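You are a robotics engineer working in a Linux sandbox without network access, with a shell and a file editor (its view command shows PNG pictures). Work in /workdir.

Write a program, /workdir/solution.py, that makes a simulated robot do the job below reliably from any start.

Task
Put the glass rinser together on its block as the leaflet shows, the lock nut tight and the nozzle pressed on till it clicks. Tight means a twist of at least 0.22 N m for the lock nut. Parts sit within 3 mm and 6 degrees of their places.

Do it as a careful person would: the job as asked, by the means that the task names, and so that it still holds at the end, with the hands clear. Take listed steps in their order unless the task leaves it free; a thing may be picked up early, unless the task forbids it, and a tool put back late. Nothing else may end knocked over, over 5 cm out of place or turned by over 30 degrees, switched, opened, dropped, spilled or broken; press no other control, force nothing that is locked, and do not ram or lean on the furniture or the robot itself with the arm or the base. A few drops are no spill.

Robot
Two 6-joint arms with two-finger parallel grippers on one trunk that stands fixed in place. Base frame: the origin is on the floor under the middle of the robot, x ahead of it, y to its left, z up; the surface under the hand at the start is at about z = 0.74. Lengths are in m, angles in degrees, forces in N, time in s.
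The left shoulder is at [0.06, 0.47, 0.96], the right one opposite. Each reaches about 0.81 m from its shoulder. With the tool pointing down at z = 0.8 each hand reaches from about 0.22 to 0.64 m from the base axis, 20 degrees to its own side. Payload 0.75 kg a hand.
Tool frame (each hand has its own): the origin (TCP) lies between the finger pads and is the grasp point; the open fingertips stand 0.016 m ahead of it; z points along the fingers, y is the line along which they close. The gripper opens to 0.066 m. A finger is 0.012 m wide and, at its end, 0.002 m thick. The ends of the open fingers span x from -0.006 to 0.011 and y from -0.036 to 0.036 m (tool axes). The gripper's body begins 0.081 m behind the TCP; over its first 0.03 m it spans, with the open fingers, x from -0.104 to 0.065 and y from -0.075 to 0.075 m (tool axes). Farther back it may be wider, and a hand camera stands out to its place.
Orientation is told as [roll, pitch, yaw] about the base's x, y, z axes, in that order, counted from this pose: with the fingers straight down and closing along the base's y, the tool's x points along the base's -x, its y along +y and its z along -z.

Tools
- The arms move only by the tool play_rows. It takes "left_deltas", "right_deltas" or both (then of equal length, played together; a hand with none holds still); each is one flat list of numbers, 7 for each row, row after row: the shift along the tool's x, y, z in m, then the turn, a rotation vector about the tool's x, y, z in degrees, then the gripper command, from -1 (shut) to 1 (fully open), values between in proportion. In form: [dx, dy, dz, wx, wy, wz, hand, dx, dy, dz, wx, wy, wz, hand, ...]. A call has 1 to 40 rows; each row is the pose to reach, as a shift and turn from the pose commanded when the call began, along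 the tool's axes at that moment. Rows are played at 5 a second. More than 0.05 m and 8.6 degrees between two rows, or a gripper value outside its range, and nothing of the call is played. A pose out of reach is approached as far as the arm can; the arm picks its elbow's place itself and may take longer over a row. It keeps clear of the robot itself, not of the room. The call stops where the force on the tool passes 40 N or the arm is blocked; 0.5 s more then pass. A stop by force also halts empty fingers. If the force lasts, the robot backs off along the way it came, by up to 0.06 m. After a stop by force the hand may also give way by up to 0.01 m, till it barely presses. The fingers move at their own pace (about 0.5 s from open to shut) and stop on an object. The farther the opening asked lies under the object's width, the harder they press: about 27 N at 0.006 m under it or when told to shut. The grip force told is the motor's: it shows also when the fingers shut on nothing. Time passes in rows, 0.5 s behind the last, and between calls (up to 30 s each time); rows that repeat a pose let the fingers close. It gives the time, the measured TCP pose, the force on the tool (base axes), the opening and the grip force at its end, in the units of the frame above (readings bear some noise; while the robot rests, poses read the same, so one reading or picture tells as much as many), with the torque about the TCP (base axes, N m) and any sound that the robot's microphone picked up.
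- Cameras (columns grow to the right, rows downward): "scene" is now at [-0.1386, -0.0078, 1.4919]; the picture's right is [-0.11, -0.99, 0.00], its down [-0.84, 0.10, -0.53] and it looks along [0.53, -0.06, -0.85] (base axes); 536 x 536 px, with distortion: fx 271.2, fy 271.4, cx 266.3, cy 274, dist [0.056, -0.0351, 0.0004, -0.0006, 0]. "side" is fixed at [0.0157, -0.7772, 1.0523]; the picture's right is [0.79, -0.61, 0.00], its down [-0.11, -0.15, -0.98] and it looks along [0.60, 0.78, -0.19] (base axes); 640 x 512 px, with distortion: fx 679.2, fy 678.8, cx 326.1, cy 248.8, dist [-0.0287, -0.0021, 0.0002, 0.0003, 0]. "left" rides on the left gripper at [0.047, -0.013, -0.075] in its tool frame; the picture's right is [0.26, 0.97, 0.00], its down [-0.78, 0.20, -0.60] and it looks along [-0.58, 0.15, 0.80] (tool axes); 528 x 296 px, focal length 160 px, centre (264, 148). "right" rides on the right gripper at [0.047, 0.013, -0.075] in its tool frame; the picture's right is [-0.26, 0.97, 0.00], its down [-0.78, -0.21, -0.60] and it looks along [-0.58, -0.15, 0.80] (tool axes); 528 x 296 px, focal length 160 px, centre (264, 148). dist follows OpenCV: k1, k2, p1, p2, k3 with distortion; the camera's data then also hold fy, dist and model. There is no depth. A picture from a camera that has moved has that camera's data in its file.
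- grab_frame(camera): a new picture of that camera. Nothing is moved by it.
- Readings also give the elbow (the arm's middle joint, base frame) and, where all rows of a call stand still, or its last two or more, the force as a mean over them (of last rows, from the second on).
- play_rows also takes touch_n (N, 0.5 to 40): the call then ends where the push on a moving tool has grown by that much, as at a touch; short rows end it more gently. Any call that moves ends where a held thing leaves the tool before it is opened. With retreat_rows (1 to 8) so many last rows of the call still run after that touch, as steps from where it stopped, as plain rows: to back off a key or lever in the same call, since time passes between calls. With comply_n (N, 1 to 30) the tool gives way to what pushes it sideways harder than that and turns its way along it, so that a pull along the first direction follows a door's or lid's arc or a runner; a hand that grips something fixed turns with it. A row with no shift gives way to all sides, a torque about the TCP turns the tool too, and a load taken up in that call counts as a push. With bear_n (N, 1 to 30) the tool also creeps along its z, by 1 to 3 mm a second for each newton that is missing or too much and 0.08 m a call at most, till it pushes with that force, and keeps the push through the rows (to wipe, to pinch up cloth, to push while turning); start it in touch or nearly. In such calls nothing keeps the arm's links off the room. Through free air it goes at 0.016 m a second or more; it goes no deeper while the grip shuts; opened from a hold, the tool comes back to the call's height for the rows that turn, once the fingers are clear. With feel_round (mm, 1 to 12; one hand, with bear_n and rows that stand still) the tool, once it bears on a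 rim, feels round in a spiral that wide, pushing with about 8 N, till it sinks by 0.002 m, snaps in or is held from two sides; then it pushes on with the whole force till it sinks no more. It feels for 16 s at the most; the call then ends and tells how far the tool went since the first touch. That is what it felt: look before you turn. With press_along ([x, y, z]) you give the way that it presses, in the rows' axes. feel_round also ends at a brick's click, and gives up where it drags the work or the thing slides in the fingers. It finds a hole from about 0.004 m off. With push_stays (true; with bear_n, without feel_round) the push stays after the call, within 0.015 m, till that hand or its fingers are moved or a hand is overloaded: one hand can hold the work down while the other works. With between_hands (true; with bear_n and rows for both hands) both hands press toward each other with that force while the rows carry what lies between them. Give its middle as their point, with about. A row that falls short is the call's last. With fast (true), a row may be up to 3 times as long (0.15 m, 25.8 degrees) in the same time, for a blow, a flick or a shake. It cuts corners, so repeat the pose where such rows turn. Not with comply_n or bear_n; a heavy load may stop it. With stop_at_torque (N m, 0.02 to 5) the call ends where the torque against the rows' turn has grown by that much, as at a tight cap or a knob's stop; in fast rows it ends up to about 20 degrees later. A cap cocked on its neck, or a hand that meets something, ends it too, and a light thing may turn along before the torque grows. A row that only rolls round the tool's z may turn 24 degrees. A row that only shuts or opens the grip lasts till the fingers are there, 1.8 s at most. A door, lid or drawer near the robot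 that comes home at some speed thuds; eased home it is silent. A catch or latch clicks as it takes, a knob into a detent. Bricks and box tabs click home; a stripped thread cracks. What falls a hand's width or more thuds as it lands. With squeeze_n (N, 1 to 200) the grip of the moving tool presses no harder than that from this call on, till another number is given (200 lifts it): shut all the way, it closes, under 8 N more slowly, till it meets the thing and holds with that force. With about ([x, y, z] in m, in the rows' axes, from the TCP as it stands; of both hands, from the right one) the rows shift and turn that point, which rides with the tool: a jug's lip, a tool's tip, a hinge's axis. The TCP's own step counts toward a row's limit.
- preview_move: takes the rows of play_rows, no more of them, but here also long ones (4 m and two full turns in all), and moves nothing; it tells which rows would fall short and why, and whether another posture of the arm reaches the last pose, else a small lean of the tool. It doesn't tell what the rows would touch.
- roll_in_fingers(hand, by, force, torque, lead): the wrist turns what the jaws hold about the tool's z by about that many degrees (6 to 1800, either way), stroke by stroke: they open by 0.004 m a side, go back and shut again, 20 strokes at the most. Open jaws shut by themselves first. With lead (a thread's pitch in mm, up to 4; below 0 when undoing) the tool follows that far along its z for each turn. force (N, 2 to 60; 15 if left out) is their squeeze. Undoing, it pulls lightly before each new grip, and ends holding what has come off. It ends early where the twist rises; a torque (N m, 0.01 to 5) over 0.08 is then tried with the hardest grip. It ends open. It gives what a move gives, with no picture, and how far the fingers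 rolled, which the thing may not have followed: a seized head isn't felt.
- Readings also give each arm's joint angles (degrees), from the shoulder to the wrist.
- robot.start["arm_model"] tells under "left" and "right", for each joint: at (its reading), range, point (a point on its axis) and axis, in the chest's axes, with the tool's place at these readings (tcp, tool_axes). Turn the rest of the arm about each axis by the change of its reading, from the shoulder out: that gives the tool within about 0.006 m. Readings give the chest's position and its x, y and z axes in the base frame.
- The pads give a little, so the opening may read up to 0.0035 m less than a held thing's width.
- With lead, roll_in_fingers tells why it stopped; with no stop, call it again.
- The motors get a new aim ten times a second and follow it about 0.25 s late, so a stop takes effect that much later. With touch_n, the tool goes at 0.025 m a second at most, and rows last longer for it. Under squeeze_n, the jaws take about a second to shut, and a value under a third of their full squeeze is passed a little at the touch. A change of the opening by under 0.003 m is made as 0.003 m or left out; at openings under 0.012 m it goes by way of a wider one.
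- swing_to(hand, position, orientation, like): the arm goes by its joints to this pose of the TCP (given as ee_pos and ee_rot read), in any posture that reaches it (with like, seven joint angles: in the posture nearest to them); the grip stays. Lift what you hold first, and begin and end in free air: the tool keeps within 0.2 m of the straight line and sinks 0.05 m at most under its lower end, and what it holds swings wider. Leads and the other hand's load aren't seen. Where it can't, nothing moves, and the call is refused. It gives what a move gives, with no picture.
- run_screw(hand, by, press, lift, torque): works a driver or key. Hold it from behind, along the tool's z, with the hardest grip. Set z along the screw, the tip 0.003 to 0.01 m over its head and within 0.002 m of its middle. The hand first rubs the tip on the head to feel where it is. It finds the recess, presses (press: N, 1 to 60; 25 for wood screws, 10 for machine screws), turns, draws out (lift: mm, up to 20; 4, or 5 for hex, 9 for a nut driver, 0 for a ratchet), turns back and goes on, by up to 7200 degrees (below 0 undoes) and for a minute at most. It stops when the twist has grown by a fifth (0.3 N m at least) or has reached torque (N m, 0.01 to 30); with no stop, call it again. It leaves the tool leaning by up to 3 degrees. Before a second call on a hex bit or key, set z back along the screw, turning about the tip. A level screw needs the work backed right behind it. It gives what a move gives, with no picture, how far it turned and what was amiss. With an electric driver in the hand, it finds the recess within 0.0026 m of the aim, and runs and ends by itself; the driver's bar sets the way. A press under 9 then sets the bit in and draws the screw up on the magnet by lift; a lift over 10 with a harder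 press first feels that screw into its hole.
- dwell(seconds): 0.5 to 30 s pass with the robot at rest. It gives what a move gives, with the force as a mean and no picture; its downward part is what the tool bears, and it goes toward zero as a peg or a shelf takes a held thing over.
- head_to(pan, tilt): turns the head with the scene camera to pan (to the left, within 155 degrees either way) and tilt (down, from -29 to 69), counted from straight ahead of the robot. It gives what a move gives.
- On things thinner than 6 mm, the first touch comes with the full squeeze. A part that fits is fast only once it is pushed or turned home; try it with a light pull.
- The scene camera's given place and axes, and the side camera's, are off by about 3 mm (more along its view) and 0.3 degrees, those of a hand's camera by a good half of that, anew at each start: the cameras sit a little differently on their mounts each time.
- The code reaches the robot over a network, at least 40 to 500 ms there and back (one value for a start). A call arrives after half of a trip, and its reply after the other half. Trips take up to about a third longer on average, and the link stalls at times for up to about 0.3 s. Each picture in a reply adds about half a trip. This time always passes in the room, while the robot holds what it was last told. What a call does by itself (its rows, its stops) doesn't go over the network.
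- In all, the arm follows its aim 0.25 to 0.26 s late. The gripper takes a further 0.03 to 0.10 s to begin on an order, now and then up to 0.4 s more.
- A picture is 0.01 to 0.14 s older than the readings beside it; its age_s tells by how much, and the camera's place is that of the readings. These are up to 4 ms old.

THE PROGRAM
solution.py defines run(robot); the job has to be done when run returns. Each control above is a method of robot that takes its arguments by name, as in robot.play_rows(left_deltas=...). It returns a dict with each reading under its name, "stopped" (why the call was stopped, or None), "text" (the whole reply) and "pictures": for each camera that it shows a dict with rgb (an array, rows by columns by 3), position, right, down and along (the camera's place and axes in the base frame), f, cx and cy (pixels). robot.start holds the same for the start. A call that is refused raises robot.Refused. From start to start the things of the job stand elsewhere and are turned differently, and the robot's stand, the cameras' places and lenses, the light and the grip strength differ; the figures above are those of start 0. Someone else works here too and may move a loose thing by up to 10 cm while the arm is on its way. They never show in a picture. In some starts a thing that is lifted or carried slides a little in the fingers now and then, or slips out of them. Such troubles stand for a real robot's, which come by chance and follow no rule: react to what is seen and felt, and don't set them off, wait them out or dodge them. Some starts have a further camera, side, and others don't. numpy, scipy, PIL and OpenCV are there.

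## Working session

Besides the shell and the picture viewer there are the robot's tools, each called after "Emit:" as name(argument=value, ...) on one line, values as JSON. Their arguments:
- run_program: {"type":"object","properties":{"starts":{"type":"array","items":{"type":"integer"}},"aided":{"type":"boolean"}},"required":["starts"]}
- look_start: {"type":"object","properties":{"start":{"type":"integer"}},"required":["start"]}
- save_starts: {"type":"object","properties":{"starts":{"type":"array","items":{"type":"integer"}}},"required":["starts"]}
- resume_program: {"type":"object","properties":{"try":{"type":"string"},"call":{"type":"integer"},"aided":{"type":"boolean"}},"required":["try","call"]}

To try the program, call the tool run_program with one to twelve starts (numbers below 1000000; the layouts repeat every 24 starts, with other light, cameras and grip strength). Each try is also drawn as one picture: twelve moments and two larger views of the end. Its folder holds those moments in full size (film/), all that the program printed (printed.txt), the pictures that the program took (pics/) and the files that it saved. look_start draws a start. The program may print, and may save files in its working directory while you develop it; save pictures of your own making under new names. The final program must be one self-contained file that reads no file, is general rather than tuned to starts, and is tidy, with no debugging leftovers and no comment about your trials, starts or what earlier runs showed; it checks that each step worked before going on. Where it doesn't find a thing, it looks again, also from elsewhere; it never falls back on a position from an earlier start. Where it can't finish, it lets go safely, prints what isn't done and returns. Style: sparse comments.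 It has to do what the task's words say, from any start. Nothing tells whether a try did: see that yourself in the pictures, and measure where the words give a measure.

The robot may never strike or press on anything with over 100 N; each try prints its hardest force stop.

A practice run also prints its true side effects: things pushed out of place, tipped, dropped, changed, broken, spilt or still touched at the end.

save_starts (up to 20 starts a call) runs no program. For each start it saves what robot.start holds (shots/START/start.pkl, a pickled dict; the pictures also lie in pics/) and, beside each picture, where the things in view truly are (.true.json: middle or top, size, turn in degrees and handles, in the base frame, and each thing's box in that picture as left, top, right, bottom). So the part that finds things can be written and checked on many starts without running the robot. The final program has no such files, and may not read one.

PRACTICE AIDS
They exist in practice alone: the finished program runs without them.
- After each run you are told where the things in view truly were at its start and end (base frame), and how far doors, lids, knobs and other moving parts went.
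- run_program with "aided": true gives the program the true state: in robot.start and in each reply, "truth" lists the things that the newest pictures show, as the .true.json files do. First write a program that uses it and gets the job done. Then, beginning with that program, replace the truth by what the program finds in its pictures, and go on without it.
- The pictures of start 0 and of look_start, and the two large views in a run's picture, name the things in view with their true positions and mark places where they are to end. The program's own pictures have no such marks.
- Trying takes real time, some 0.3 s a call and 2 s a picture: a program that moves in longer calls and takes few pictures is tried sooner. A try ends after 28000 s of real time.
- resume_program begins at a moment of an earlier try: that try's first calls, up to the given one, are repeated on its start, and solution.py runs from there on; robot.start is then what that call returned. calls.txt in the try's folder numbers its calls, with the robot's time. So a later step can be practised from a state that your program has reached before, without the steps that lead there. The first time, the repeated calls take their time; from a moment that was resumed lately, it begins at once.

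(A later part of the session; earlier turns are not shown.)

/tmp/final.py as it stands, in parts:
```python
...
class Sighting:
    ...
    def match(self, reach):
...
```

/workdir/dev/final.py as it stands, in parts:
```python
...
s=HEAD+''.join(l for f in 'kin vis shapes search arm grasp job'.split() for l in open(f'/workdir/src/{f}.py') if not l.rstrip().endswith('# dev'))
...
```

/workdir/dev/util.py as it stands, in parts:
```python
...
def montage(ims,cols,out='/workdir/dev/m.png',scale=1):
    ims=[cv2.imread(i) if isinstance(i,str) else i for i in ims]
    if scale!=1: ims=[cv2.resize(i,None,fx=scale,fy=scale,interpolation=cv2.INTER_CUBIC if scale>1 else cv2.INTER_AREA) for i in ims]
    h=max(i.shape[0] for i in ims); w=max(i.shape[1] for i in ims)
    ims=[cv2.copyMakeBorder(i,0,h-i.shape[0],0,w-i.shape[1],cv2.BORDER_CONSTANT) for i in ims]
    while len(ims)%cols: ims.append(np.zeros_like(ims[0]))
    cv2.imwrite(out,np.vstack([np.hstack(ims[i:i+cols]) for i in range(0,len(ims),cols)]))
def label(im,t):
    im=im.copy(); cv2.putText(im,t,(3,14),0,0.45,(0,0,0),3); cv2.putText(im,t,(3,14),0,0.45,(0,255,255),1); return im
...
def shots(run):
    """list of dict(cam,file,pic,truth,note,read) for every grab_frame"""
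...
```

Emit:
run_program(starts=[174,175,176,177,178,179,180,181,182,183,184,185])

```text
start 174: the program ran to its end; ended at 1200 s after 557 calls; force stops 0; side effects: none; picture: runs/062_start174/film.png
truly, at the start (base frame, m): holding block middle [0.492, 0.081, 0.76], turned -92.0 degrees; valve body middle [0.458, 0.235, 0.769], turned -90.0 degrees; valve ball middle [0.645, 0.462, 0.746], turned 81.0 degrees; valve spring middle [0.647, 0.293, 0.753], turned 119.0 degrees; plunger middle [0.419, 0.438, 0.767], turned 61.0 degrees; rubber seal middle [0.538, 0.307, 0.755], turned -90.0 degrees; drip dish middle [0.593, -0.165, 0.754], turned -90.0 degrees; fibre washer middle [0.538, 0.229, 0.754], turned -90.0 degrees; rubber boot middle [0.472, 0.462, 0.748], turned 42.0 degrees; press star middle [0.472, -0.073, 0.76], turned -90.0 degrees; lock nut middle [0.619, 0.404, 0.75], turned 137.0 degrees; spray nozzle middle [0.463, -0.185, 0.756], turned -90.0 degrees; parts tray middle [0.538, -0.125, 0.751], turned -90.0 degrees
truly, at the end (base frame, m): holding block middle [0.489, 0.071, 0.76], turned -96.0 degrees; valve body middle [0.488, 0.071, 0.791], turned -96.0 degrees; valve ball middle [0.49, 0.071, 0.776], turned 11.0 degrees; valve spring middle [0.489, 0.072, 0.791], turned 50.0 degrees; plunger middle [0.487, 0.072, 0.827], turned -6.0 degrees; rubber seal middle [0.488, 0.072, 0.798], turned -154.0 degrees; drip dish middle [0.488, 0.071, 0.81], turned -35.0 degrees; fibre washer middle [0.488, 0.072, 0.805], turned -67.0 degrees; rubber boot middle [0.487, 0.072, 0.827], turned -21.0 degrees; press star middle [0.485, 0.069, 0.839], turned -124.0 degrees; lock nut middle [0.488, 0.071, 0.813], turned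 142.0 degrees; spray nozzle middle [0.485, 0.072, 0.856], turned -61.0 degrees; parts tray middle [0.538, 0.305, 0.748], turned -90.0 degrees; parts tray middle [0.538, -0.125, 0.751], turned -90.0 degrees
The rinser is together: the lock nut took 0.39 N m and the nozzle clicked.

start 175: the program ran to its end; ended at 1443 s after 598 calls; force stops 0; side effects: none; picture: runs/062_start175/film.png
truly, at the start (base frame, m): holding block middle [0.487, -0.058, 0.76], turned -83.0 degrees; valve body middle [0.423, 0.098, 0.769], turned -154.0 degrees; valve ball middle [0.62, 0.266, 0.75], turned 92.0 degrees; valve spring middle [0.458, 0.299, 0.746], turned 175.0 degrees; plunger middle [0.417, 0.243, 0.771], turned -34.0 degrees; rubber seal middle [0.538, 0.157, 0.755], turned -90.0 degrees; drip dish middle [0.598, -0.307, 0.754], turned -89.0 degrees; fibre washer middle [0.538, 0.079, 0.754], turned -90.0 degrees; rubber boot middle [0.537, 0.317, 0.748], turned 24.0 degrees; press star middle [0.475, -0.218, 0.76], turned -89.0 degrees; lock nut middle [0.449, 0.182, 0.75], turned -9.0 degrees; spray nozzle middle [0.468, -0.33, 0.756], turned -89.0 degrees; parts tray middle [0.538, 0.155, 0.748], turned -90.0 degrees; parts tray middle [0.542, -0.268, 0.751], turned -89.0 degrees
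truly, at the end (base frame, m): holding block middle [0.483, -0.048, 0.76], turned -81.0 degrees; valve body middle [0.483, -0.048, 0.791], turned -141.0 degrees; valve ball middle [0.481, -0.047, 0.776], turned 86.0 degrees; valve spring middle [0.482, -0.047, 0.791], turned -122.0 degrees; plunger middle [0.484, -0.048, 0.827], turned -49.0 degrees; rubber seal middle [0.483, -0.047, 0.798], turned -79.0 degrees; drip dish middle [0.483, -0.048, 0.81], turned -50.0 degrees; fibre washer middle [0.483, -0.048, 0.805], turned -58.0 degrees; rubber boot middle [0.484, -0.048, 0.827], turned -16.0 degrees; press star middle [0.488, -0.05, 0.839], turned -41.0 degrees; lock nut middle [0.483, -0.048, 0.813], turned -31.0 degrees; spray nozzle middle [0.486, -0.049, 0.856], turned -43.0 degrees; parts tray middle [0.542, -0.268, 0.751], turned -89.0 degrees; parts tray middle [0.538, 0.155, 0.748], turned -90.0 degrees
The rinser is together: the lock nut took 0.35 N m and the nozzle clicked.

start 176: the program ran to its end; ended at 1348 s after 587 calls; force stops 0; side effects: none; picture: runs/062_start176/film.png
truly, at the start (base frame, m): holding block middle [0.503, 0.034, 0.76], turned -92.0 degrees; valve body middle [0.394, 0.426, 0.765], turned -122.0 degrees; valve ball middle [0.487, 0.283, 0.75], turned 151.0 degrees; valve spring middle [0.647, 0.247, 0.753], turned 39.0 degrees; plunger middle [0.508, 0.332, 0.771], turned -113.0 degrees; rubber seal middle [0.538, 0.257, 0.755], turned -90.0 degrees; drip dish middle [0.594, -0.215, 0.754], turned -85.0 degrees; fibre washer middle [0.538, 0.179, 0.754], turned -90.0 degrees; rubber boot middle [0.592, 0.331, 0.752], turned 14.0 degrees; press star middle [0.466, -0.135, 0.76], turned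 -85.0 degrees; lock nut middle [0.647, 0.3, 0.75], turned -84.0 degrees; spray nozzle middle [0.466, -0.247, 0.756], turned -85.0 degrees; parts tray middle [0.538, 0.255, 0.748], turned -90.0 degrees; parts tray middle [0.536, -0.18, 0.751], turned -85.0 degrees; glass rinser leaflet middle [0.802, 0.146, 0.873], turned -91.0 degrees
truly, at the end (base frame, m): holding block middle [0.498, 0.021, 0.76], turned -84.0 degrees; valve body middle [0.497, 0.021, 0.791], turned 155.0 degrees; valve ball middle [0.496, 0.022, 0.776], turned 88.0 degrees; valve spring middle [0.497, 0.022, 0.791], turned 16.0 degrees; plunger middle [0.498, 0.021, 0.827], turned -145.0 degrees; rubber seal middle [0.497, 0.022, 0.798], turned -153.0 degrees; drip dish middle [0.497, 0.022, 0.81], turned -46.0 degrees; fibre washer middle [0.497, 0.022, 0.805], turned -64.0 degrees; rubber boot middle [0.498, 0.021, 0.827], turned -18.0 degrees; press star middle [0.496, 0.018, 0.84], turned -142.0 degrees; lock nut middle [0.497, 0.021, 0.813], turned -144.0 degrees; spray nozzle middle [0.499, 0.02, 0.856], turned -53.0 degrees; parts tray middle [0.538, 0.255, 0.748], turned -90.0 degrees; parts tray middle [0.536, -0.18, 0.751], turned -85.0 degrees
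The rinser is together: the lock nut took 0.36 N m and the nozzle clicked.

start 177: the program ran to its end; ended at 1247 s after 593 calls; force stops 0; side effects: none; picture: runs/062_start177/film.png
truly, at the start (base frame, m): holding block middle [0.511, 0.03, 0.76], turned -87.0 degrees; valve body middle [0.432, 0.182, 0.769], turned 122.0 degrees; valve ball middle [0.409, 0.425, 0.746], turned 173.0 degrees; plunger middle [0.594, 0.193, 0.771], turned 133.0 degrees; rubber seal middle [0.538, 0.257, 0.755], turned -90.0 degrees; drip dish middle [0.593, -0.215, 0.754], turned -90.0 degrees; fibre washer middle [0.538, 0.179, 0.754], turned -90.0 degrees; rubber boot middle [0.478, 0.338, 0.752], turned -138.0 degrees; press star middle [0.472, -0.123, 0.76], turned -90.0 degrees; lock nut middle [0.601, 0.293, 0.75], turned -41.0 degrees; spray nozzle middle [0.463, -0.235, 0.756], turned -90.0 degrees; parts tray middle [0.538, -0.175, 0.751], turned -90.0 degrees
truly, at the end (base frame, m): holding block middle [0.506, 0.012, 0.76], turned -93.0 degrees; valve body middle [0.505, 0.012, 0.791], turned 87.0 degrees; valve ball middle [0.506, 0.011, 0.776], turned 100.0 degrees; plunger middle [0.505, 0.013, 0.827], turned 87.0 degrees; rubber seal middle [0.505, 0.012, 0.798], turned -96.0 degrees; drip dish middle [0.504, 0.012, 0.81], turned -58.0 degrees; fibre washer middle [0.505, 0.012, 0.805], turned -67.0 degrees; rubber boot middle [0.504, 0.013, 0.827], turned 137.0 degrees; press star middle [0.508, 0.013, 0.84], turned -25.0 degrees; lock nut middle [0.505, 0.012, 0.813], turned -96.0 degrees; spray nozzle middle [0.505, 0.015, 0.856], turned -60.0 degrees; parts tray middle [0.538, 0.255, 0.748], turned -90.0 degrees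; parts tray middle [0.538, -0.175, 0.751], turned -90.0 degrees
The rinser is together: the lock nut took 0.40 N m and the nozzle clicked.

start 178: the program ran to its end; ended at 1300 s after 552 calls; force stops 0; side effects: none; picture: runs/062_start178/film.png
truly, at the start (base frame, m): holding block middle [0.489, 0.084, 0.76], turned -92.0 degrees; valve body middle [0.431, 0.257, 0.769], turned -171.0 degrees; valve ball middle [0.413, 0.333, 0.75], turned -90.0 degrees; valve spring middle [0.479, 0.352, 0.753], turned -136.0 degrees; plunger middle [0.466, 0.438, 0.767], turned -138.0 degrees; rubber seal middle [0.538, 0.307, 0.755], turned -90.0 degrees; drip dish middle [0.593, -0.165, 0.754], turned -90.0 degrees; fibre washer middle [0.538, 0.229, 0.754], turned -90.0 degrees; rubber boot middle [0.606, 0.311, 0.752], turned -24.0 degrees; press star middle [0.472, -0.073, 0.76], turned -90.0 degrees; lock nut middle [0.568, 0.406, 0.75], turned 163.0 degrees; spray nozzle middle [0.463, -0.185, 0.756], turned -90.0 degrees; parts tray middle [0.538, 0.305, 0.748], turned -90.0 degrees; parts tray middle [0.538, -0.125, 0.751], turned -90.0 degrees
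truly, at the end (base frame, m): holding block middle [0.481, 0.068, 0.76], turned -86.0 degrees; valve body middle [0.481, 0.068, 0.791], turned 151.0 degrees; valve ball middle [0.482, 0.068, 0.776], turned -132.0 degrees; valve spring middle [0.481, 0.068, 0.791], turned -120.0 degrees; plunger middle [0.48, 0.067, 0.827], turned -179.0 degrees; rubber seal middle [0.481, 0.068, 0.798], turned -157.0 degrees; drip dish middle [0.481, 0.068, 0.81], turned -37.0 degrees; fibre washer middle [0.481, 0.068, 0.805], turned -68.0 degrees; rubber boot middle [0.48, 0.068, 0.827], turned -46.0 degrees; press star middle [0.48, 0.064, 0.839], turned -89.0 degrees; lock nut middle [0.481, 0.068, 0.813], turned 7.0 degrees; spray nozzle middle [0.478, 0.066, 0.856], turned -64.0 degrees; parts tray middle [0.538, 0.305, 0.748], turned -90.0 degrees; parts tray middle [0.538, -0.125, 0.751], turned -90.0 degrees
The rinser is together: the lock nut took 0.39 N m and the nozzle clicked.

start 179: the program ran to its end; ended at 2054 s after 774 calls; force stops 0; side effects: none; picture: runs/062_start179/film.png
truly, at the start (base frame, m): holding block middle [0.513, -0.01, 0.76], turned -90.0 degrees; valve body middle [0.643, 0.174, 0.769], turned 122.0 degrees; valve spring middle [0.637, 0.304, 0.753], turned 44.0 degrees; plunger middle [0.574, 0.272, 0.771], turned 21.0 degrees; rubber seal middle [0.538, 0.207, 0.755], turned -90.0 degrees; drip dish middle [0.588, -0.26, 0.754], turned -86.0 degrees; fibre washer middle [0.538, 0.129, 0.754], turned -90.0 degrees; rubber boot middle [0.475, 0.312, 0.752], turned -155.0 degrees; press star middle [0.461, -0.177, 0.76], turned -86.0 degrees; lock nut middle [0.607, 0.365, 0.746], turned 61.0 degrees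; spray nozzle middle [0.46, -0.289, 0.756], turned -86.0 degrees; parts tray middle [0.531, -0.224, 0.751], turned -86.0 degrees
truly, at the end (base frame, m): holding block middle [0.336, 0.009, 0.76], turned -99.0 degrees; valve body middle [0.336, 0.009, 0.791], turned 78.0 degrees; valve spring middle [0.336, 0.011, 0.779], turned -56.0 degrees; plunger middle [0.335, 0.009, 0.815], turned -17.0 degrees; rubber seal middle [0.336, 0.009, 0.798], turned -150.0 degrees; drip dish middle [0.335, 0.009, 0.81], turned -54.0 degrees; fibre washer middle [0.335, 0.009, 0.805], turned -63.0 degrees; rubber boot middle [0.335, 0.009, 0.827], turned -125.0 degrees; press star middle [0.326, 0.024, 0.836], turned -135.0 degrees; lock nut middle [0.336, 0.009, 0.813], turned 2.0 degrees; spray nozzle middle [0.46, -0.289, 0.756], turned -86.0 degrees; parts tray middle [0.531, -0.224, 0.751], turned -86.0 degrees; parts tray middle [0.536, 0.205, 0.748], turned -90.0 degrees
Stopped: the star is nowhere to be seen. Not done: fit the star, fit the nozzle, put the block back, check the rinser

start 180: the program ran to its end; ended at 1326 s after 563 calls; force stops 0; side effects: none; picture: runs/062_start180/film.png
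truly, at the start (base frame, m): holding block middle [0.496, -0.068, 0.76], turned -85.0 degrees; valve body middle [0.454, 0.323, 0.765], turned -111.0 degrees; valve ball middle [0.492, 0.159, 0.75], turned 134.0 degrees; valve spring middle [0.563, 0.229, 0.753], turned 156.0 degrees; plunger middle [0.527, 0.314, 0.767], turned 16.0 degrees; rubber seal middle [0.538, 0.157, 0.755], turned -90.0 degrees; drip dish middle [0.593, -0.315, 0.754], turned -90.0 degrees; fibre washer middle [0.538, 0.079, 0.754], turned -90.0 degrees; rubber boot middle [0.511, 0.259, 0.752], turned -90.0 degrees; press star middle [0.472, -0.223, 0.76], turned -90.0 degrees; lock nut middle [0.648, 0.216, 0.75], turned 85.0 degrees; spray nozzle middle [0.463, -0.335, 0.756], turned -90.0 degrees; parts tray middle [0.538, -0.275, 0.751], turned -90.0 degrees; parts tray middle [0.538, 0.155, 0.748], turned -90.0 degrees
truly, at the end (base frame, m): holding block middle [0.493, -0.057, 0.76], turned -82.0 degrees; valve body middle [0.493, -0.057, 0.791], turned -143.0 degrees; valve ball middle [0.492, -0.056, 0.776], turned 95.0 degrees; valve spring middle [0.493, -0.057, 0.791], turned 93.0 degrees; plunger middle [0.493, -0.058, 0.827], turned -53.0 degrees; rubber seal middle [0.493, -0.056, 0.798], turned -150.0 degrees; drip dish middle [0.492, -0.057, 0.81], turned -51.0 degrees; fibre washer middle [0.493, -0.057, 0.805], turned -60.0 degrees; rubber boot middle [0.492, -0.058, 0.827], turned -64.0 degrees; press star middle [0.495, -0.062, 0.839], turned -48.0 degrees; lock nut middle [0.493, -0.057, 0.813], turned 25.0 degrees; spray nozzle middle [0.493, -0.06, 0.856], turned -45.0 degrees; parts tray middle [0.538, -0.275, 0.751], turned -90.0 degrees; parts tray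 middle [0.538, 0.155, 0.748], turned -90.0 degrees
The rinser is together: the lock nut took 0.38 N m and the nozzle clicked.

start 181: the program ran to its end; ended at 1321 s after 566 calls; force stops 0; side effects: none; picture: runs/062_start181/film.png
truly, at the start (base frame, m): holding block middle [0.489, -0.062, 0.76], turned -81.0 degrees; valve body middle [0.403, 0.316, 0.765], turned 1.0 degrees; valve spring middle [0.416, 0.249, 0.753], turned 47.0 degrees; plunger middle [0.547, 0.323, 0.767], turned -56.0 degrees; rubber seal middle [0.538, 0.157, 0.755], turned -90.0 degrees; drip dish middle [0.593, -0.315, 0.754], turned -90.0 degrees; fibre washer middle [0.538, 0.079, 0.754], turned -90.0 degrees; rubber boot middle [0.486, 0.225, 0.752], turned 43.0 degrees; press star middle [0.472, -0.223, 0.76], turned -90.0 degrees; lock nut middle [0.61, 0.133, 0.75], turned -108.0 degrees; spray nozzle middle [0.463, -0.335, 0.756], turned -90.0 degrees; parts tray middle [0.538, 0.155, 0.748], turned -90.0 degrees; parts tray middle [0.538, -0.275, 0.751], turned -90.0 degrees
truly, at the end (base frame, m): holding block middle [0.484, -0.049, 0.76], turned -83.0 degrees; valve body middle [0.484, -0.049, 0.791], turned -23.0 degrees; valve spring middle [0.484, -0.049, 0.791], turned -46.0 degrees; plunger middle [0.485, -0.051, 0.827], turned -83.0 degrees; rubber seal middle [0.485, -0.049, 0.798], turned -144.0 degrees; drip dish middle [0.484, -0.049, 0.81], turned -46.0 degrees; fibre washer middle [0.484, -0.05, 0.805], turned -55.0 degrees; rubber boot middle [0.484, -0.05, 0.827], turned 18.0 degrees; press star middle [0.483, -0.054, 0.839], turned -127.0 degrees; lock nut middle [0.484, -0.049, 0.813], turned -139.0 degrees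; spray nozzle middle [0.485, -0.052, 0.856], turned -42.0 degrees; parts tray middle [0.538, -0.275, 0.751], turned -90.0 degrees; parts tray middle [0.538, 0.155, 0.748], turned -90.0 degrees
The rinser is together: the lock nut took 0.32 N m and the nozzle clicked.

start 182: the program ran to its end; ended at 1320 s after 564 calls; force stops 0; side effects: none; picture: runs/062_start182/film.png
truly, at the start (base frame, m): holding block middle [0.498, 0.085, 0.76], turned -93.0 degrees; valve body middle [0.452, 0.253, 0.769], turned -61.0 degrees; valve ball middle [0.586, 0.354, 0.75], turned -179.0 degrees; valve spring middle [0.62, 0.327, 0.753], turned -69.0 degrees; plunger middle [0.648, 0.457, 0.747], turned 178.0 degrees; rubber seal middle [0.538, 0.307, 0.755], turned -90.0 degrees; drip dish middle [0.585, -0.163, 0.754], turned -89.0 degrees; fibre washer middle [0.538, 0.229, 0.754], turned -90.0 degrees; rubber boot middle [0.503, 0.378, 0.752], turned 155.0 degrees; press star middle [0.462, -0.074, 0.76], turned -89.0 degrees; lock nut middle [0.639, 0.28, 0.75], turned 101.0 degrees; spray nozzle middle [0.456, -0.186, 0.756], turned -89.0 degrees; parts tray middle [0.529, -0.124, 0.751], turned -89.0 degrees; parts tray middle [0.538, 0.305, 0.748], turned -90.0 degrees
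truly, at the end (base frame, m): holding block middle [0.495, 0.074, 0.76], turned -92.0 degrees; valve body middle [0.494, 0.074, 0.791], turned -92.0 degrees; valve ball middle [0.495, 0.075, 0.776], turned 86.0 degrees; valve spring middle [0.494, 0.074, 0.791], turned -121.0 degrees; plunger middle [0.494, 0.072, 0.827], turned -91.0 degrees; rubber seal middle [0.495, 0.074, 0.798], turned -151.0 degrees; drip dish middle [0.494, 0.074, 0.81], turned 2.0 degrees; fibre washer middle [0.494, 0.074, 0.805], turned -62.0 degrees; rubber boot middle [0.494, 0.073, 0.827], turned 103.0 degrees; press star middle [0.492, 0.069, 0.839], turned -122.0 degrees; lock nut middle [0.494, 0.074, 0.813], turned 49.0 degrees; spray nozzle middle [0.494, 0.07, 0.856], turned -48.0 degrees; parts tray middle [0.538, 0.305, 0.748], turned -90.0 degrees; parts tray middle [0.538, -0.138, 0.751], turned -86.0 degrees
The rinser is together: the lock nut took 0.41 N m and the nozzle clicked.

start 183: the program ran to its end; ended at 1376 s after 562 calls; force stops 0; side effects: none; picture: runs/062_start183/film.png
truly, at the start (base frame, m): holding block middle [0.487, -0.057, 0.76], turned -90.0 degrees; valve body middle [0.458, 0.323, 0.765], turned -132.0 degrees; valve ball middle [0.605, 0.219, 0.75], turned 35.0 degrees; valve spring middle [0.52, 0.262, 0.753], turned 34.0 degrees; plunger middle [0.64, 0.323, 0.767], turned -133.0 degrees; rubber seal middle [0.538, 0.157, 0.755], turned -90.0 degrees; drip dish middle [0.583, -0.326, 0.754], turned -96.0 degrees; fibre washer middle [0.538, 0.079, 0.754], turned -90.0 degrees; rubber boot middle [0.624, 0.09, 0.752], turned -174.0 degrees; press star middle [0.471, -0.223, 0.76], turned -96.0 degrees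; lock nut middle [0.55, 0.311, 0.746], turned 80.0 degrees; spray nozzle middle [0.451, -0.333, 0.756], turned -96.0 degrees; parts tray middle [0.532, -0.281, 0.751], turned -96.0 degrees; parts tray middle [0.538, 0.155, 0.748], turned -90.0 degrees
truly, at the end (base frame, m): holding block middle [0.483, -0.047, 0.76], turned -95.0 degrees; valve body middle [0.483, -0.047, 0.791], turned -156.0 degrees; valve ball middle [0.483, -0.048, 0.776], turned -23.0 degrees; valve spring middle [0.483, -0.046, 0.791], turned 82.0 degrees; plunger middle [0.484, -0.046, 0.827], turned 174.0 degrees; rubber seal middle [0.483, -0.047, 0.798], turned -149.0 degrees; drip dish middle [0.483, -0.047, 0.81], turned -51.0 degrees; fibre washer middle [0.483, -0.047, 0.805], turned -61.0 degrees; rubber boot middle [0.483, -0.046, 0.827], turned 164.0 degrees; press star middle [0.487, -0.047, 0.84], turned -40.0 degrees; lock nut middle [0.483, -0.047, 0.813], turned 39.0 degrees; spray nozzle middle [0.484, -0.044, 0.856], turned -52.0 degrees; parts tray middle [0.532, -0.281, 0.751], turned -96.0 degrees; parts tray middle [0.538, 0.156, 0.748], turned -90.0 degrees
The rinser is together: the lock nut took 0.34 N m and the nozzle clicked.

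start 184: the program ran to its end; ended at 1350 s after 567 calls; force stops 0; side effects: none; picture: runs/062_start184/film.png
truly, at the start (base frame, m): holding block middle [0.581, 0.037, 0.76], turned 169.0 degrees; valve body middle [0.578, 0.417, 0.765], turned 160.0 degrees; valve ball middle [0.682, 0.259, 0.746], turned 75.0 degrees; valve spring middle [0.491, 0.226, 0.753], turned -122.0 degrees; plunger middle [0.425, 0.327, 0.771], turned -116.0 degrees; rubber seal middle [0.538, 0.257, 0.755], turned -90.0 degrees; drip dish middle [0.593, -0.215, 0.754], turned -90.0 degrees; fibre washer middle [0.538, 0.179, 0.754], turned -90.0 degrees; rubber boot middle [0.58, 0.335, 0.752], turned 145.0 degrees; press star middle [0.472, -0.123, 0.76], turned -90.0 degrees; lock nut middle [0.62, 0.249, 0.75], turned 170.0 degrees; spray nozzle middle [0.463, -0.235, 0.756], turned -90.0 degrees; parts tray middle [0.538, -0.175, 0.751], turned -90.0 degrees; parts tray middle [0.538, 0.255, 0.748], turned -90.0 degrees
truly, at the end (base frame, m): holding block middle [0.573, 0.016, 0.76], turned 163.0 degrees; valve body middle [0.573, 0.016, 0.791], turned 103.0 degrees; valve ball middle [0.572, 0.016, 0.776], turned 24.0 degrees; valve spring middle [0.573, 0.015, 0.791], turned -166.0 degrees; plunger middle [0.574, 0.016, 0.827], turned -165.0 degrees; rubber seal middle [0.573, 0.016, 0.798], turned -159.0 degrees; drip dish middle [0.573, 0.017, 0.81], turned -63.0 degrees; fibre washer middle [0.572, 0.016, 0.805], turned -72.0 degrees; rubber boot middle [0.574, 0.016, 0.827], turned 92.0 degrees; press star middle [0.578, 0.013, 0.839], turned -51.0 degrees; lock nut middle [0.573, 0.016, 0.813], turned 110.0 degrees; spray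 nozzle middle [0.576, 0.016, 0.856], turned -65.0 degrees; parts tray middle [0.536, 0.255, 0.748], turned -90.0 degrees; parts tray middle [0.538, -0.175, 0.751], turned -90.0 degrees
The rinser is together: the lock nut took 0.35 N m and the nozzle clicked.

start 185: the program ran to its end; ended at 1367 s after 602 calls; force stops 0; side effects: none; picture: runs/062_start185/film.png
truly, at the start (base frame, m): holding block middle [0.503, -0.06, 0.76], turned -78.0 degrees; valve body middle [0.532, 0.326, 0.765], turned -85.0 degrees; valve ball middle [0.486, 0.089, 0.75], turned 75.0 degrees; valve spring middle [0.625, 0.262, 0.753], turned 5.0 degrees; plunger middle [0.663, 0.089, 0.771], turned -90.0 degrees; rubber seal middle [0.538, 0.157, 0.755], turned -90.0 degrees; drip dish middle [0.602, -0.32, 0.754], turned -91.0 degrees; fibre washer middle [0.538, 0.079, 0.754], turned -90.0 degrees; rubber boot middle [0.577, 0.254, 0.752], turned -125.0 degrees; press star middle [0.482, -0.227, 0.76], turned -91.0 degrees; lock nut middle [0.62, 0.161, 0.75], turned 137.0 degrees; spray nozzle middle [0.472, -0.338, 0.756], turned -91.0 degrees; parts tray middle [0.538, 0.155, 0.748], turned -90.0 degrees; parts tray middle [0.548, -0.279, 0.751], turned -91.0 degrees
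truly, at the end (base frame, m): holding block middle [0.498, -0.048, 0.76], turned -81.0 degrees; valve body middle [0.498, -0.048, 0.791], turned -22.0 degrees; valve ball middle [0.497, -0.047, 0.776], turned 11.0 degrees; valve spring middle [0.498, -0.048, 0.791], turned 4.0 degrees; plunger middle [0.497, -0.049, 0.827], turned -82.0 degrees; rubber seal middle [0.498, -0.049, 0.798], turned -83.0 degrees; drip dish middle [0.497, -0.048, 0.81], turned -52.0 degrees; fibre washer middle [0.498, -0.048, 0.805], turned -51.0 degrees; rubber boot middle [0.497, -0.049, 0.827], turned -98.0 degrees; press star middle [0.494, -0.052, 0.839], turned -140.0 degrees; lock nut middle [0.498, -0.048, 0.813], turned 101.0 degrees; spray nozzle middle [0.497, -0.051, 0.856], turned -46.0 degrees; parts tray middle [0.548, -0.279, 0.751], turned -91.0 degrees; parts tray middle [0.538, 0.155, 0.748], turned -90.0 degrees
The rinser is together: the lock nut took 0.36 N m and the nozzle clicked.
```

```bash
cd /workdir/runs/062_start179; sed -n '85,175p' calls.txt | cut -c1-110 | awk '{printf "%s %s %s; ", $1,$2,$3}' | cut -c1-2500; echo; sed -n '100,102p' calls.txt | cut -c1-200; ls pics | sort -n | sed -n '30,75p' | tr '\n' ' '; echo; grep -h '  bore' ../06[01]_*/dev.txt | awk '{printf "%s/%s ", $2,$4} NR%12==0{print ""}'
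```

```text
85 274.0 s; 86 274.4 s; 87 279.2 s; 88 279.6 s; 89 294.1 s; 90 294.4 s; 91 297.3 s; 92 299.6 s; 93 299.9 s; 94 301.8 s; 95 303.6 s; 96 303.9 s; 97 309.0 s; 98 309.3 s; 99 311.1 s; 100 311.5 s; 101 313.5 s; 102 315.4 s; 103 317.2 s; 104 319.1 s; 105 320.9 s; 106 322.6 s; 107 329.4 s; 108 331.1 s; 109 331.6 s; 110 333.6 s; 111 334.0 s; 112 336.0 s; 113 337.9 s; 114 339.7 s; 115 341.4 s; 116 348.2 s; 117 349.9 s; 118 350.2 s; 119 351.8 s; 120 353.6 s; 121 357.6 s; 122 357.9 s; 123 361.3 s; 124 361.6 s; 125 367.9 s; 126 368.5 s; 127 375.3 s; 128 375.7 s; 129 380.3 s; 130 380.7 s; 131 387.2 s; 132 387.5 s; 133 390.4 s; 134 392.6 s; 135 394.9 s; 136 395.2 s; 137 397.4 s; 138 399.2 s; 139 399.6 s; 140 405.4 s; 141 405.7 s; 142 407.4 s; 143 407.8 s; 144 409.9 s; 145 412.0 s; 146 413.9 s; 147 415.3 s; 148 416.8 s; 149 418.4 s; 150 422.7 s; 151 423.0 s; 152 426.2 s; 153 426.6 s; 154 432.4 s; 155 432.7 s; 156 440.0 s; 157 440.3 s; 158 445.1 s; 159 445.6 s; 160 454.1 s; 161 454.5 s; 162 457.4 s; 163 457.9 s; 164 460.3 s; 165 462.2 s; 166 462.6 s; 167 468.4 s; 168 468.8 s; 169 470.4 s; 170 470.9 s; 171 472.9 s; 172 474.9 s; 173 476.7 s; 174 478.4 s; 175 479.8 s; 

100 311.5 s grab_frame
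101 313.5 s play_rows
102 315.4 s play_rows
034_left.png 037_left.json 037_left.png 039_left.json 039_left.png 042_left.json 042_left.png 045_left.json 045_left.png 049_right.json 049_right.png 053_right.json 053_right.png 055_right.json 055_right.png 058_right.json 058_right.png 070_right.json 070_right.png 073_right.json 073_right.png 075_right.json 075_right.png 079_left.json 079_left.png 081_left.json 081_left.png 084_left.json 084_left.png 087_left.json 087_left.png 089_left.json 089_left.png 092_left.json 092_left.png 096_left.json 096_left.png 098_left.json 098_left.png 101_left.json 101_left.png 104_left.json 104_left.png 106_left.json 106_left.png 109_left.json 
0.6163/0 0.8077/0.6163 0.807/0.6163 0.4778/0.807 0.5421/0 0.8221/0.5421 0.8233/0.5421 0.4132/0.8233 0.5479/0 0.9387/0.5479 0.9499/0.5479 0.4468/0.9499 
0.4904/0 0.824/0.4904 0.8267/0.4904 0.06876/0.8267 0.5196/0 0.748/0.5196 0.7669/0.5196 0.3281/0.7669 0.4083/0 0.8568/0.4083 0.8611/0.4083 0.3537/0.8611 
0.4749/0 0.8399/0.4749 0.8443/0.4749 0.39/0.8443 0.545/0 0.9021/0.545 0.8924/0.545 0.334/0.8924 0.5195/0 0.806/0.5195 0.7947/0.5195 0.2842/0.7947 
0.5037/0 0.7654/0.5037 0.7519/0.5037 0.3656/0.7519 0.5713/0 0.8551/0.5713 0.8505/0.5713 0.3566/0.8505 0.5489/0 0.825/0.5489 0.8249/0.5489 0.4862/0.8249 
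0.4939/0 0.8574/0.4939 0.8494/0.4939 0.3618/0.8494 0.4923/0 0.7658/0.4923 0.7573/0.4923 0.371/0.7573 0.523/0 0.7732/0.523 0.7754/0.523 0.3674/0.7754 
0.5337/0 0.8307/0.5337 0.8134/0.5337 0.3644/0.8134 0.504/0 0.8844/0.504 0.867/0.504 0.2892/0.867 0.5374/0 0.7014/0.5374 0.7067/0.5374 0.4247/0.7067 
0.5309/0 0.7292/0.5309 0.7368/0.5309 0.3776/0.7368 0.4821/0 0.838/0.4821 0.8391/0.4821 0.3752/0.8391 0.5074/0 0.8237/0.5074 0.8244/0.5074 0.4476/0.8244 
0.5178/0 0.785/0.5178 0.7977/0.5178 0.3024/0.7977 0.5058/0 0.7773/0.5058 0.7696/0.5058 0.3581/0.7696 0.5043/0 0.8052/0.5043 0.7877/0.5043 0.3606/0.7877 
```

```bash
cd /workdir/dev; cat > raw.py <<'E'
# raw.py run first_call last_call cols scale [x0 y0 x1 y1]
from util import *
def rawshots(run):
    calls=[int(l.split()[0]) for l in open(f'/workdir/runs/{run}/calls.txt') if 'grab_frame' in l]
    files=[f for f in sorted(glob.glob(f'/workdir/runs/{run}/pics/*.png'),key=lambda f:int(os.path.basename(f).split('_')[0])) if not os.path.basename(f).startswith('000_')]
    return list(zip(calls,files))
if __name__=='__main__':
    a,b=int(sys.argv[2]),int(sys.argv[3]); sc=float(sys.argv[5]); x0,y0,x1,y1=map(int,sys.argv[6:10]) if len(sys.argv)>6 else (0,0,528,296)
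    montage([label(cv2.resize(cv2.imread(f)[y0:y1,x0:x1],None,fx=sc,fy=sc,interpolation=cv2.INTER_CUBIC if sc>1 else cv2.INTER_AREA),str(c)) for c,f in rawshots(sys.argv[1]) if a<=c<=b],int(sys.argv[4]))
E
python3 raw.py 062_start179 78 156 6 1 140 40 400 240
```

```text
(no output)
```

View /workdir/dev/m.png

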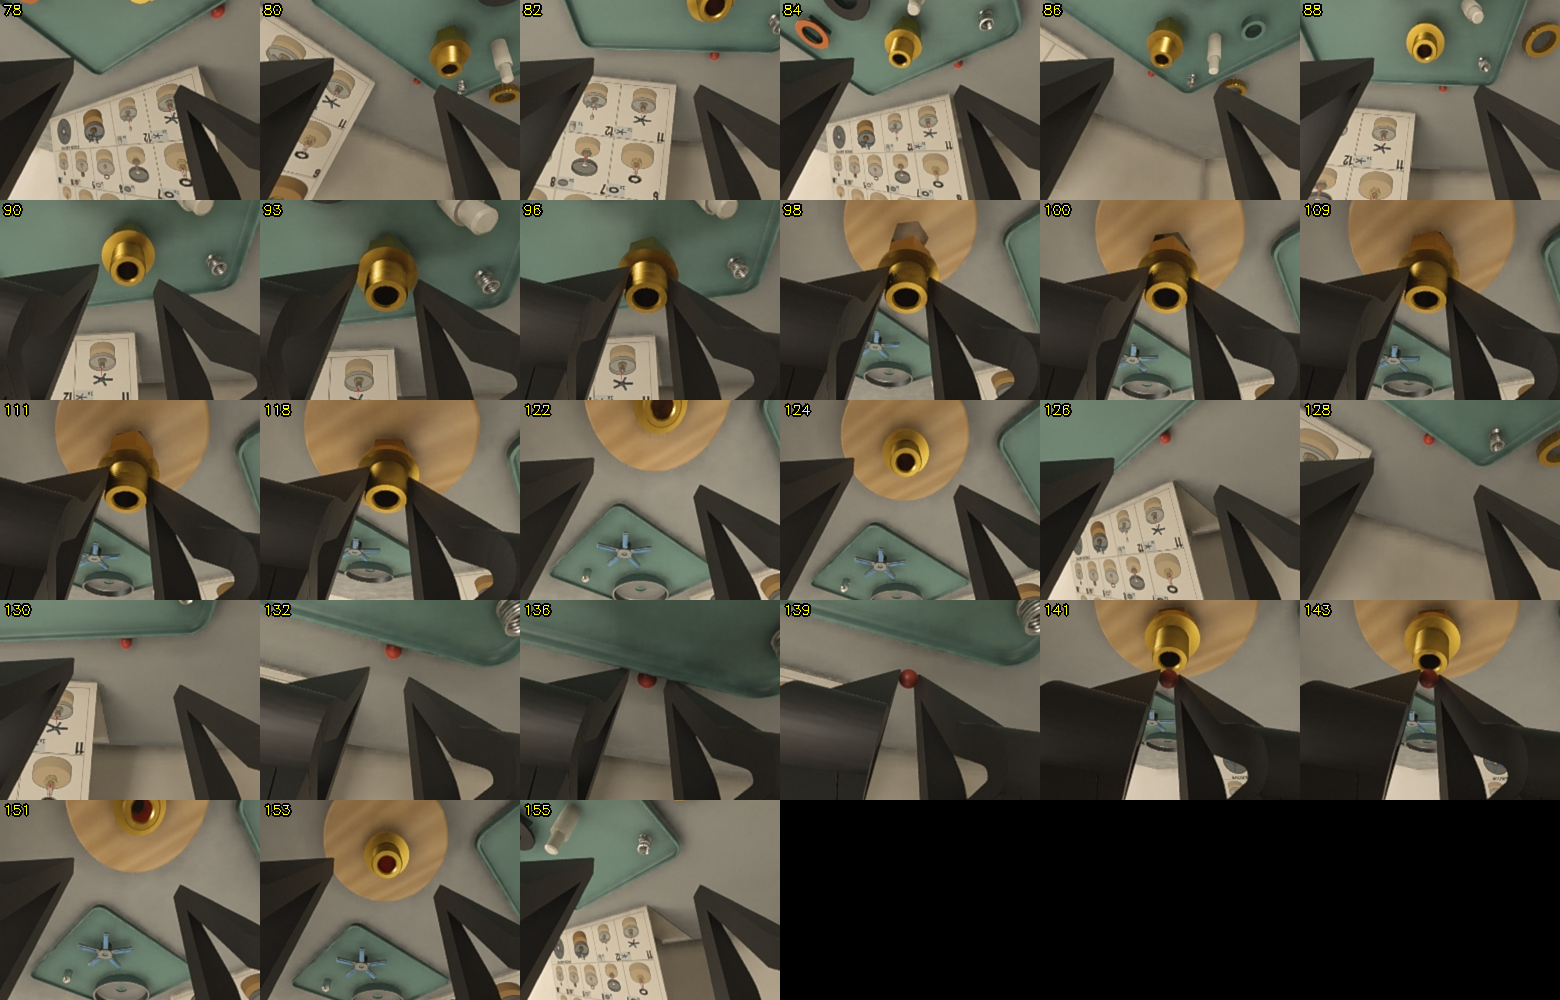

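```bash
cd /workdir/dev; python3 - <<'E'
from raw import *
S=rawshots('062_start179'); print([c for c,f in S if 156<c<560])
pick=[s for s in S if 176<s[0]<540]
pick=[pick[int(i)] for i in np.linspace(0,len(pick)-1,48)]
montage([label(cv2.imread(f)[20:190,195:375],str(c)) for c,f in pick],8)
E
```

```text
[157, 159, 161, 163, 166, 168, 170, 178, 180, 182, 184, 186, 188, 190, 193, 195, 197, 202, 206, 208, 210, 212, 214, 216, 219, 222, 224, 226, 231, 234, 238, 240, 243, 245, 247, 249, 251, 253, 255, 258, 260, 262, 269, 273, 275, 278, 280, 282, 284, 286, 288, 290, 293, 295, 297, 304, 308, 310, 312, 314, 316, 318, 322, 325, 327, 329, 336, 338, 342, 349, 356, 365, 372, 385, 424, 426, 428, 430, 432, 434, 456, 459, 461, 463, 469, 476, 478, 481, 483, 485, 487, 489, 491, 493, 496, 498, 500, 506, 508, 514, 516, 520, 522, 526, 528, 530, 532, 534, 536, 538, 541, 543, 546, 548, 550, 552, 554, 557, 559]
```

View /workdir/dev/m.png

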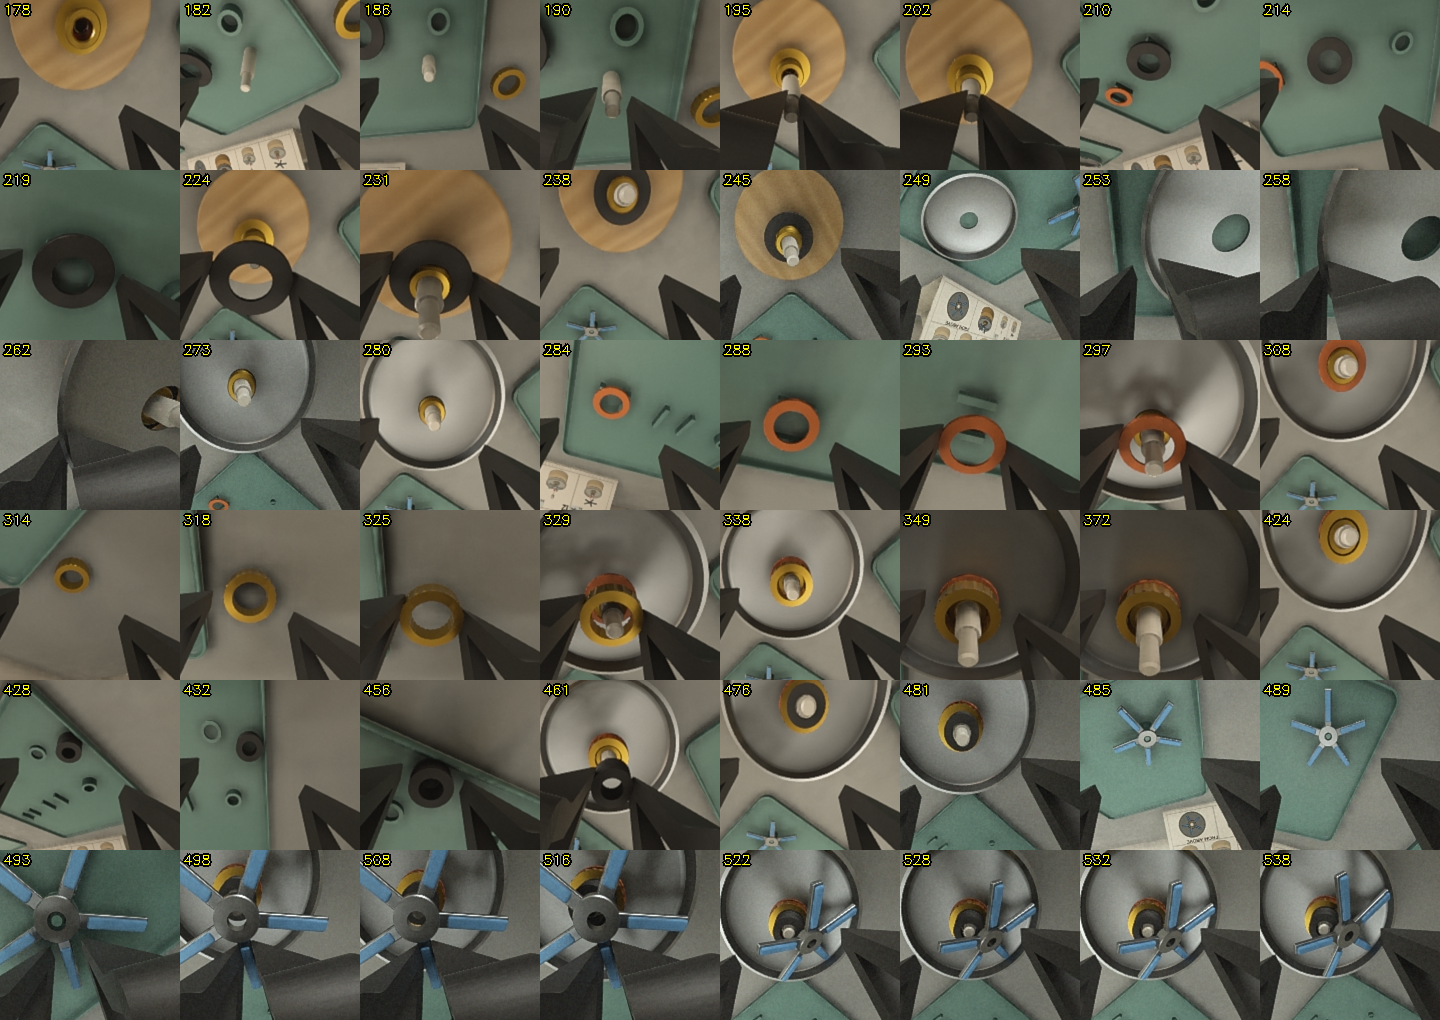

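```bash
cd /workdir/dev; python3 - <<'E'
import glob,re
for part in ('star','nozzle'):
  rows=[]
  for f in sorted(glob.glob('/workdir/runs/05[0-4]_start*/dev.txt')+glob.glob('/workdir/runs/06[01]_start*/dev.txt')):
    L=open(f).read().split('\n')
    for i,l in enumerate(L):
        m=re.match(r'  down (\S+) short (\S+) \[(.*?)\] \[(.*?)\] <%s \[(.*?)\] \[(.*?)\] t(\d+).*<plunger \[(.*?)\]'%part,l)
        if m: rows.append((int(m.group(8).split(',')[2]),f[14:26],m.group(1),float(m.group(2)),m.group(3),m.group(4),m.group(5).split(',')[2],m.group(7),L[i+1][:6]=='CAUGHT',L[i-1][9:52]))
  print(part,len(rows))
  for r in sorted(rows):
    if r[0]<826 or r[-2]: print(*r)
  for d in ('6','14'):
    s=sorted(r[3] for r in rows if r[0]>=826 and r[2]==d and not r[-2])
    if s: print(' ok',d,len(s),[round(s[int(q*(len(s)-1))],1) for q in (0,.1,.5,.9,1)])
from raw import *
ims=[label(cv2.resize(cv2.imread(f)[45:135,205:295],None,fx=2.4,fy=2.4,interpolation=cv2.INTER_CUBIC),str(c)) for c,f in rawshots('062_start179') if 498<=c<=516]
for run in ('061_start173','061_start172','061_start171'):
    S=[s for s in shots(run) if s['note']['tag']=='star_held'][:6]
    ims+=[label(cv2.resize(cv2.imread(s['file'])[45:135,205:295],None,fx=2.4,fy=2.4,interpolation=cv2.INTER_CUBIC),run[-3:]+' %s'%(s['truth'].get('press star',{}).get('centre',[0])[-1])) for s in S]
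montage(ims,6)
E
```

```text
star 122
815 050_start106 14 2.355 -0.5  1.6  3.2 -0.9, -2.5, 3.2  846 1 False  [-0.   0.4 -1.1  0.2 -1.4 -0.3] 0.649 at [
821 050_start106 8 3.582 0.1 2.4 3.7 1.5, 1.4, 4.3  852 2 False  [ 0.6  0.2 -0.6  1.4  1.8  0.6] 0.6307 at 
827 052_start126 14 5.321 0.6 0.5 4.4 -0.6, 1.0, 1.5  847 2 True  [ 0.5  0.3 -1.  -1.9  1.7 -0.5] 0.6282 at 
827 054_start139 6 3.676 0.8 0.7 3.7 1.3, 1.4, 1.0  855 4 True  [ 0.  -0.2 -0.4 -1.2 -0.8 -0.4] 0.5558 at 
827 061_start173 6 4.425 0.4 1.1 1.9 -0.2, 0.1, 1.6  854 1 True  [ 1.1  0.3 -1.5  1.2  2.3  0. ] 0.7045 at 
 ok 6 50 [-6.4, -1.5, 0.2, 1.8, 2.4]
 ok 14 58 [-3.2, -1.6, 0.7, 1.9, 3.7]
nozzle 76
826 051_start114 6 4.693 1.3 2.1 4.7 0.6, 1.4, 5.4  863 1 True  [-0.1 -0.2 -0.9 -0.3  0.8  0. ] 0.6468 at 
827 051_start111 6 3.964 0.2 0.8 4.3 -0.3, 1.7, 6.9  863 1 True  [-0.  -0.2 -0.7 -0.2  0.7  0. ] 0.5687 at 
827 051_start111 6 4.244 1.  1.  4.5 0.5, 2.2, 5.1  863 2 True  [-0.3 -0.2 -0.5 -0.4 -0.4  0. ] 0.7583 at 
827 051_start111 6 4.305 1.3 1.9 4.5 -1.1, -0.8, 4.7  863 2 True  [-0.1 -0.2 -0.6 -0.1  0.3  0. ] 0.7175 at 
827 051_start111 6 4.326 1.2 1.4 4.8 0.3, 0.2, 4.5  863 3 True  [-0.2 -0.2 -0.6 -0.3 -0.   0. ] 0.7583 at 
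827 051_start111 6 4.845 0.6 1.  4.9 -0.3, 0.0, 5.6  864 1 True  [ 0.1 -0.2 -0.8 -0.4  1.3 -0. ] 0.7109 at 
827 051_start111 6 4.942 0.8 0.9 5.1 -1.0, -0.4, 4.0  864 1 True  [-0.  -0.2 -0.7 -0.3  0.7 -0. ] 0.7583 at 
827 051_start114 6 3.822 1.4 1.5 4.2 0.9, 2.3, 5.4  863 1 True  [-0.1 -0.1 -0.8 -0.1  0.7  0. ] 0.7583 at 
827 051_start114 6 4.254 1.3 1.8 4.6 0.6, 0.2, 4.6  863 2 True  [ 0.1 -0.1 -0.7 -0.5  1.  -0. ] 0.7109 at 
827 051_start115 6 4.224 0.9 1.5 4.2 -1.2, 0.3, 5.0  863 1 True  [-0.   0.1 -0.1 -0.4  0.1 -0. ] 0.7042 at 
827 051_start121 6 3.894 0.9 1.2 4.  2.5, 2.6, 5.3  862 3 True  [ 0.2 -0.  -0.9 -0.4  1.4 -0. ] 0.766 at [
827 051_start121 6 4.123 0.8 0.8 3.9 0.4, 1.9, 6.2  862 2 True  [ 0.3 -0.1 -1.  -0.1  1.8  0. ] 0.7556 at 
827 051_start122 6 5.198 0.3 0.6 4.6 -1.2, 0.1, 4.5  864 1 True  [-0.2 -0.3 -1.3 -0.4  1.   0. ] 0.5932 at 
827 051_start122 6 5.298 1.5 2.3 5.1 3.3, 6.0, 8.8  866 5 True  [ 0.1  0.   1.8  0.1 -1.7  0. ] 0.5419 at 
827 051_start122 6 5.45 2.1 2.4 6.4 2.6, 4.2, 8.6  866 3 True  [ 0.  -0.   0.1  0.2 -0.   0. ] 0.5181 at 
827 051_start123 6 4.123 1.2 1.2 4.5 1.4, 2.2, 5.6  863 5 True  [-0.2 -0.3 -0.9 -0.9 -0.   0. ] 0.7442 at 
827 051_start123 6 5.068 1.  1.3 5.1 1.5, 2.1, 6.1  863 2 True  [-0.1 -0.3 -1.2 -0.4  0.7  0. ] 0.5778 at 
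827 051_start123 6 7.229 1.6 2.2 7.3 0.6, 3.2, 9.5  866 2 True  [ 0.5  0.1  7.9 -0.1 10.9 -0. ] 0.6061 at 
827 051_start123 6 7.254 1.1 2.4 7.2 -0.2, 3.5, 7.8  865 3 True  [ 0.  -0.2 -1.3 -0.6  1.3  0. ] 0.7143 at 
827 051_start123 6 7.533 1.4 2.4 7.5 2.0, 5.0, 11.7  866 3 True  [-0.2 -0.3 -1.2 -0.2  0.5  0. ] 0.5333 at 
827 051_start123 6 7.693 1.6 2.5 7.8 1.0, 2.9, 9.8  866 3 True  [ 0.1 -0.3 -1.3 -0.7  1.4  0. ] 0.7589 at 
827 051_start123 6 7.862 1.  1.9 7.9 -0.4, -0.5, 7.8  866 2 True  [ 0.1 -0.4 -1.3 -0.3  1.4  0. ] 0.6696 at 
827 051_start124 6 4.548 0.4 0.4 4.1 -0.4, -0.3, 6.3  863 3 True  [-0.2  0.1  0.3 -0.3 -0.9  0. ] 0.6838 at 
827 051_start124 6 4.904 1.  1.1 4.4 0.8, 2.0, 6.0  863 1 True  [ 0.4  0.1 -0.2 -0.5  5.5  0. ] 0.6696 at 
827 051_start124 6 5.372 2.3 2.9 6.2 3.2, 4.5, 9.8  865 8 True  [0.3 0.1 0.6 0.4 0.3 0. ] 0.6522 at [350  
827 051_start125 6 3.952 0.6 0.9 4.6 -0.1, -0.8, 4.4  863 1 True  [-0.1  0.1 -0.1  0.1  0.1 -0. ] 0.6757 at 
827 052_start134 6 6.497 1.8 1.9 6.3 1.4, 1.4, 8.6  866 2 True  [-0.1 -0.2 -0.2 -0.7 -0.1  0. ] 0.566 at [
827 054_start144 6 7.159 2.4 2.4 6.7 2.6, 4.9, 9.3  866 5 True  [ 0.4  0.2 -0.8  0.   2.7 -0. ] 0.4852 at 
 ok 6 48 [1.8, 2.3, 3.6, 4.5, 5.8]
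```

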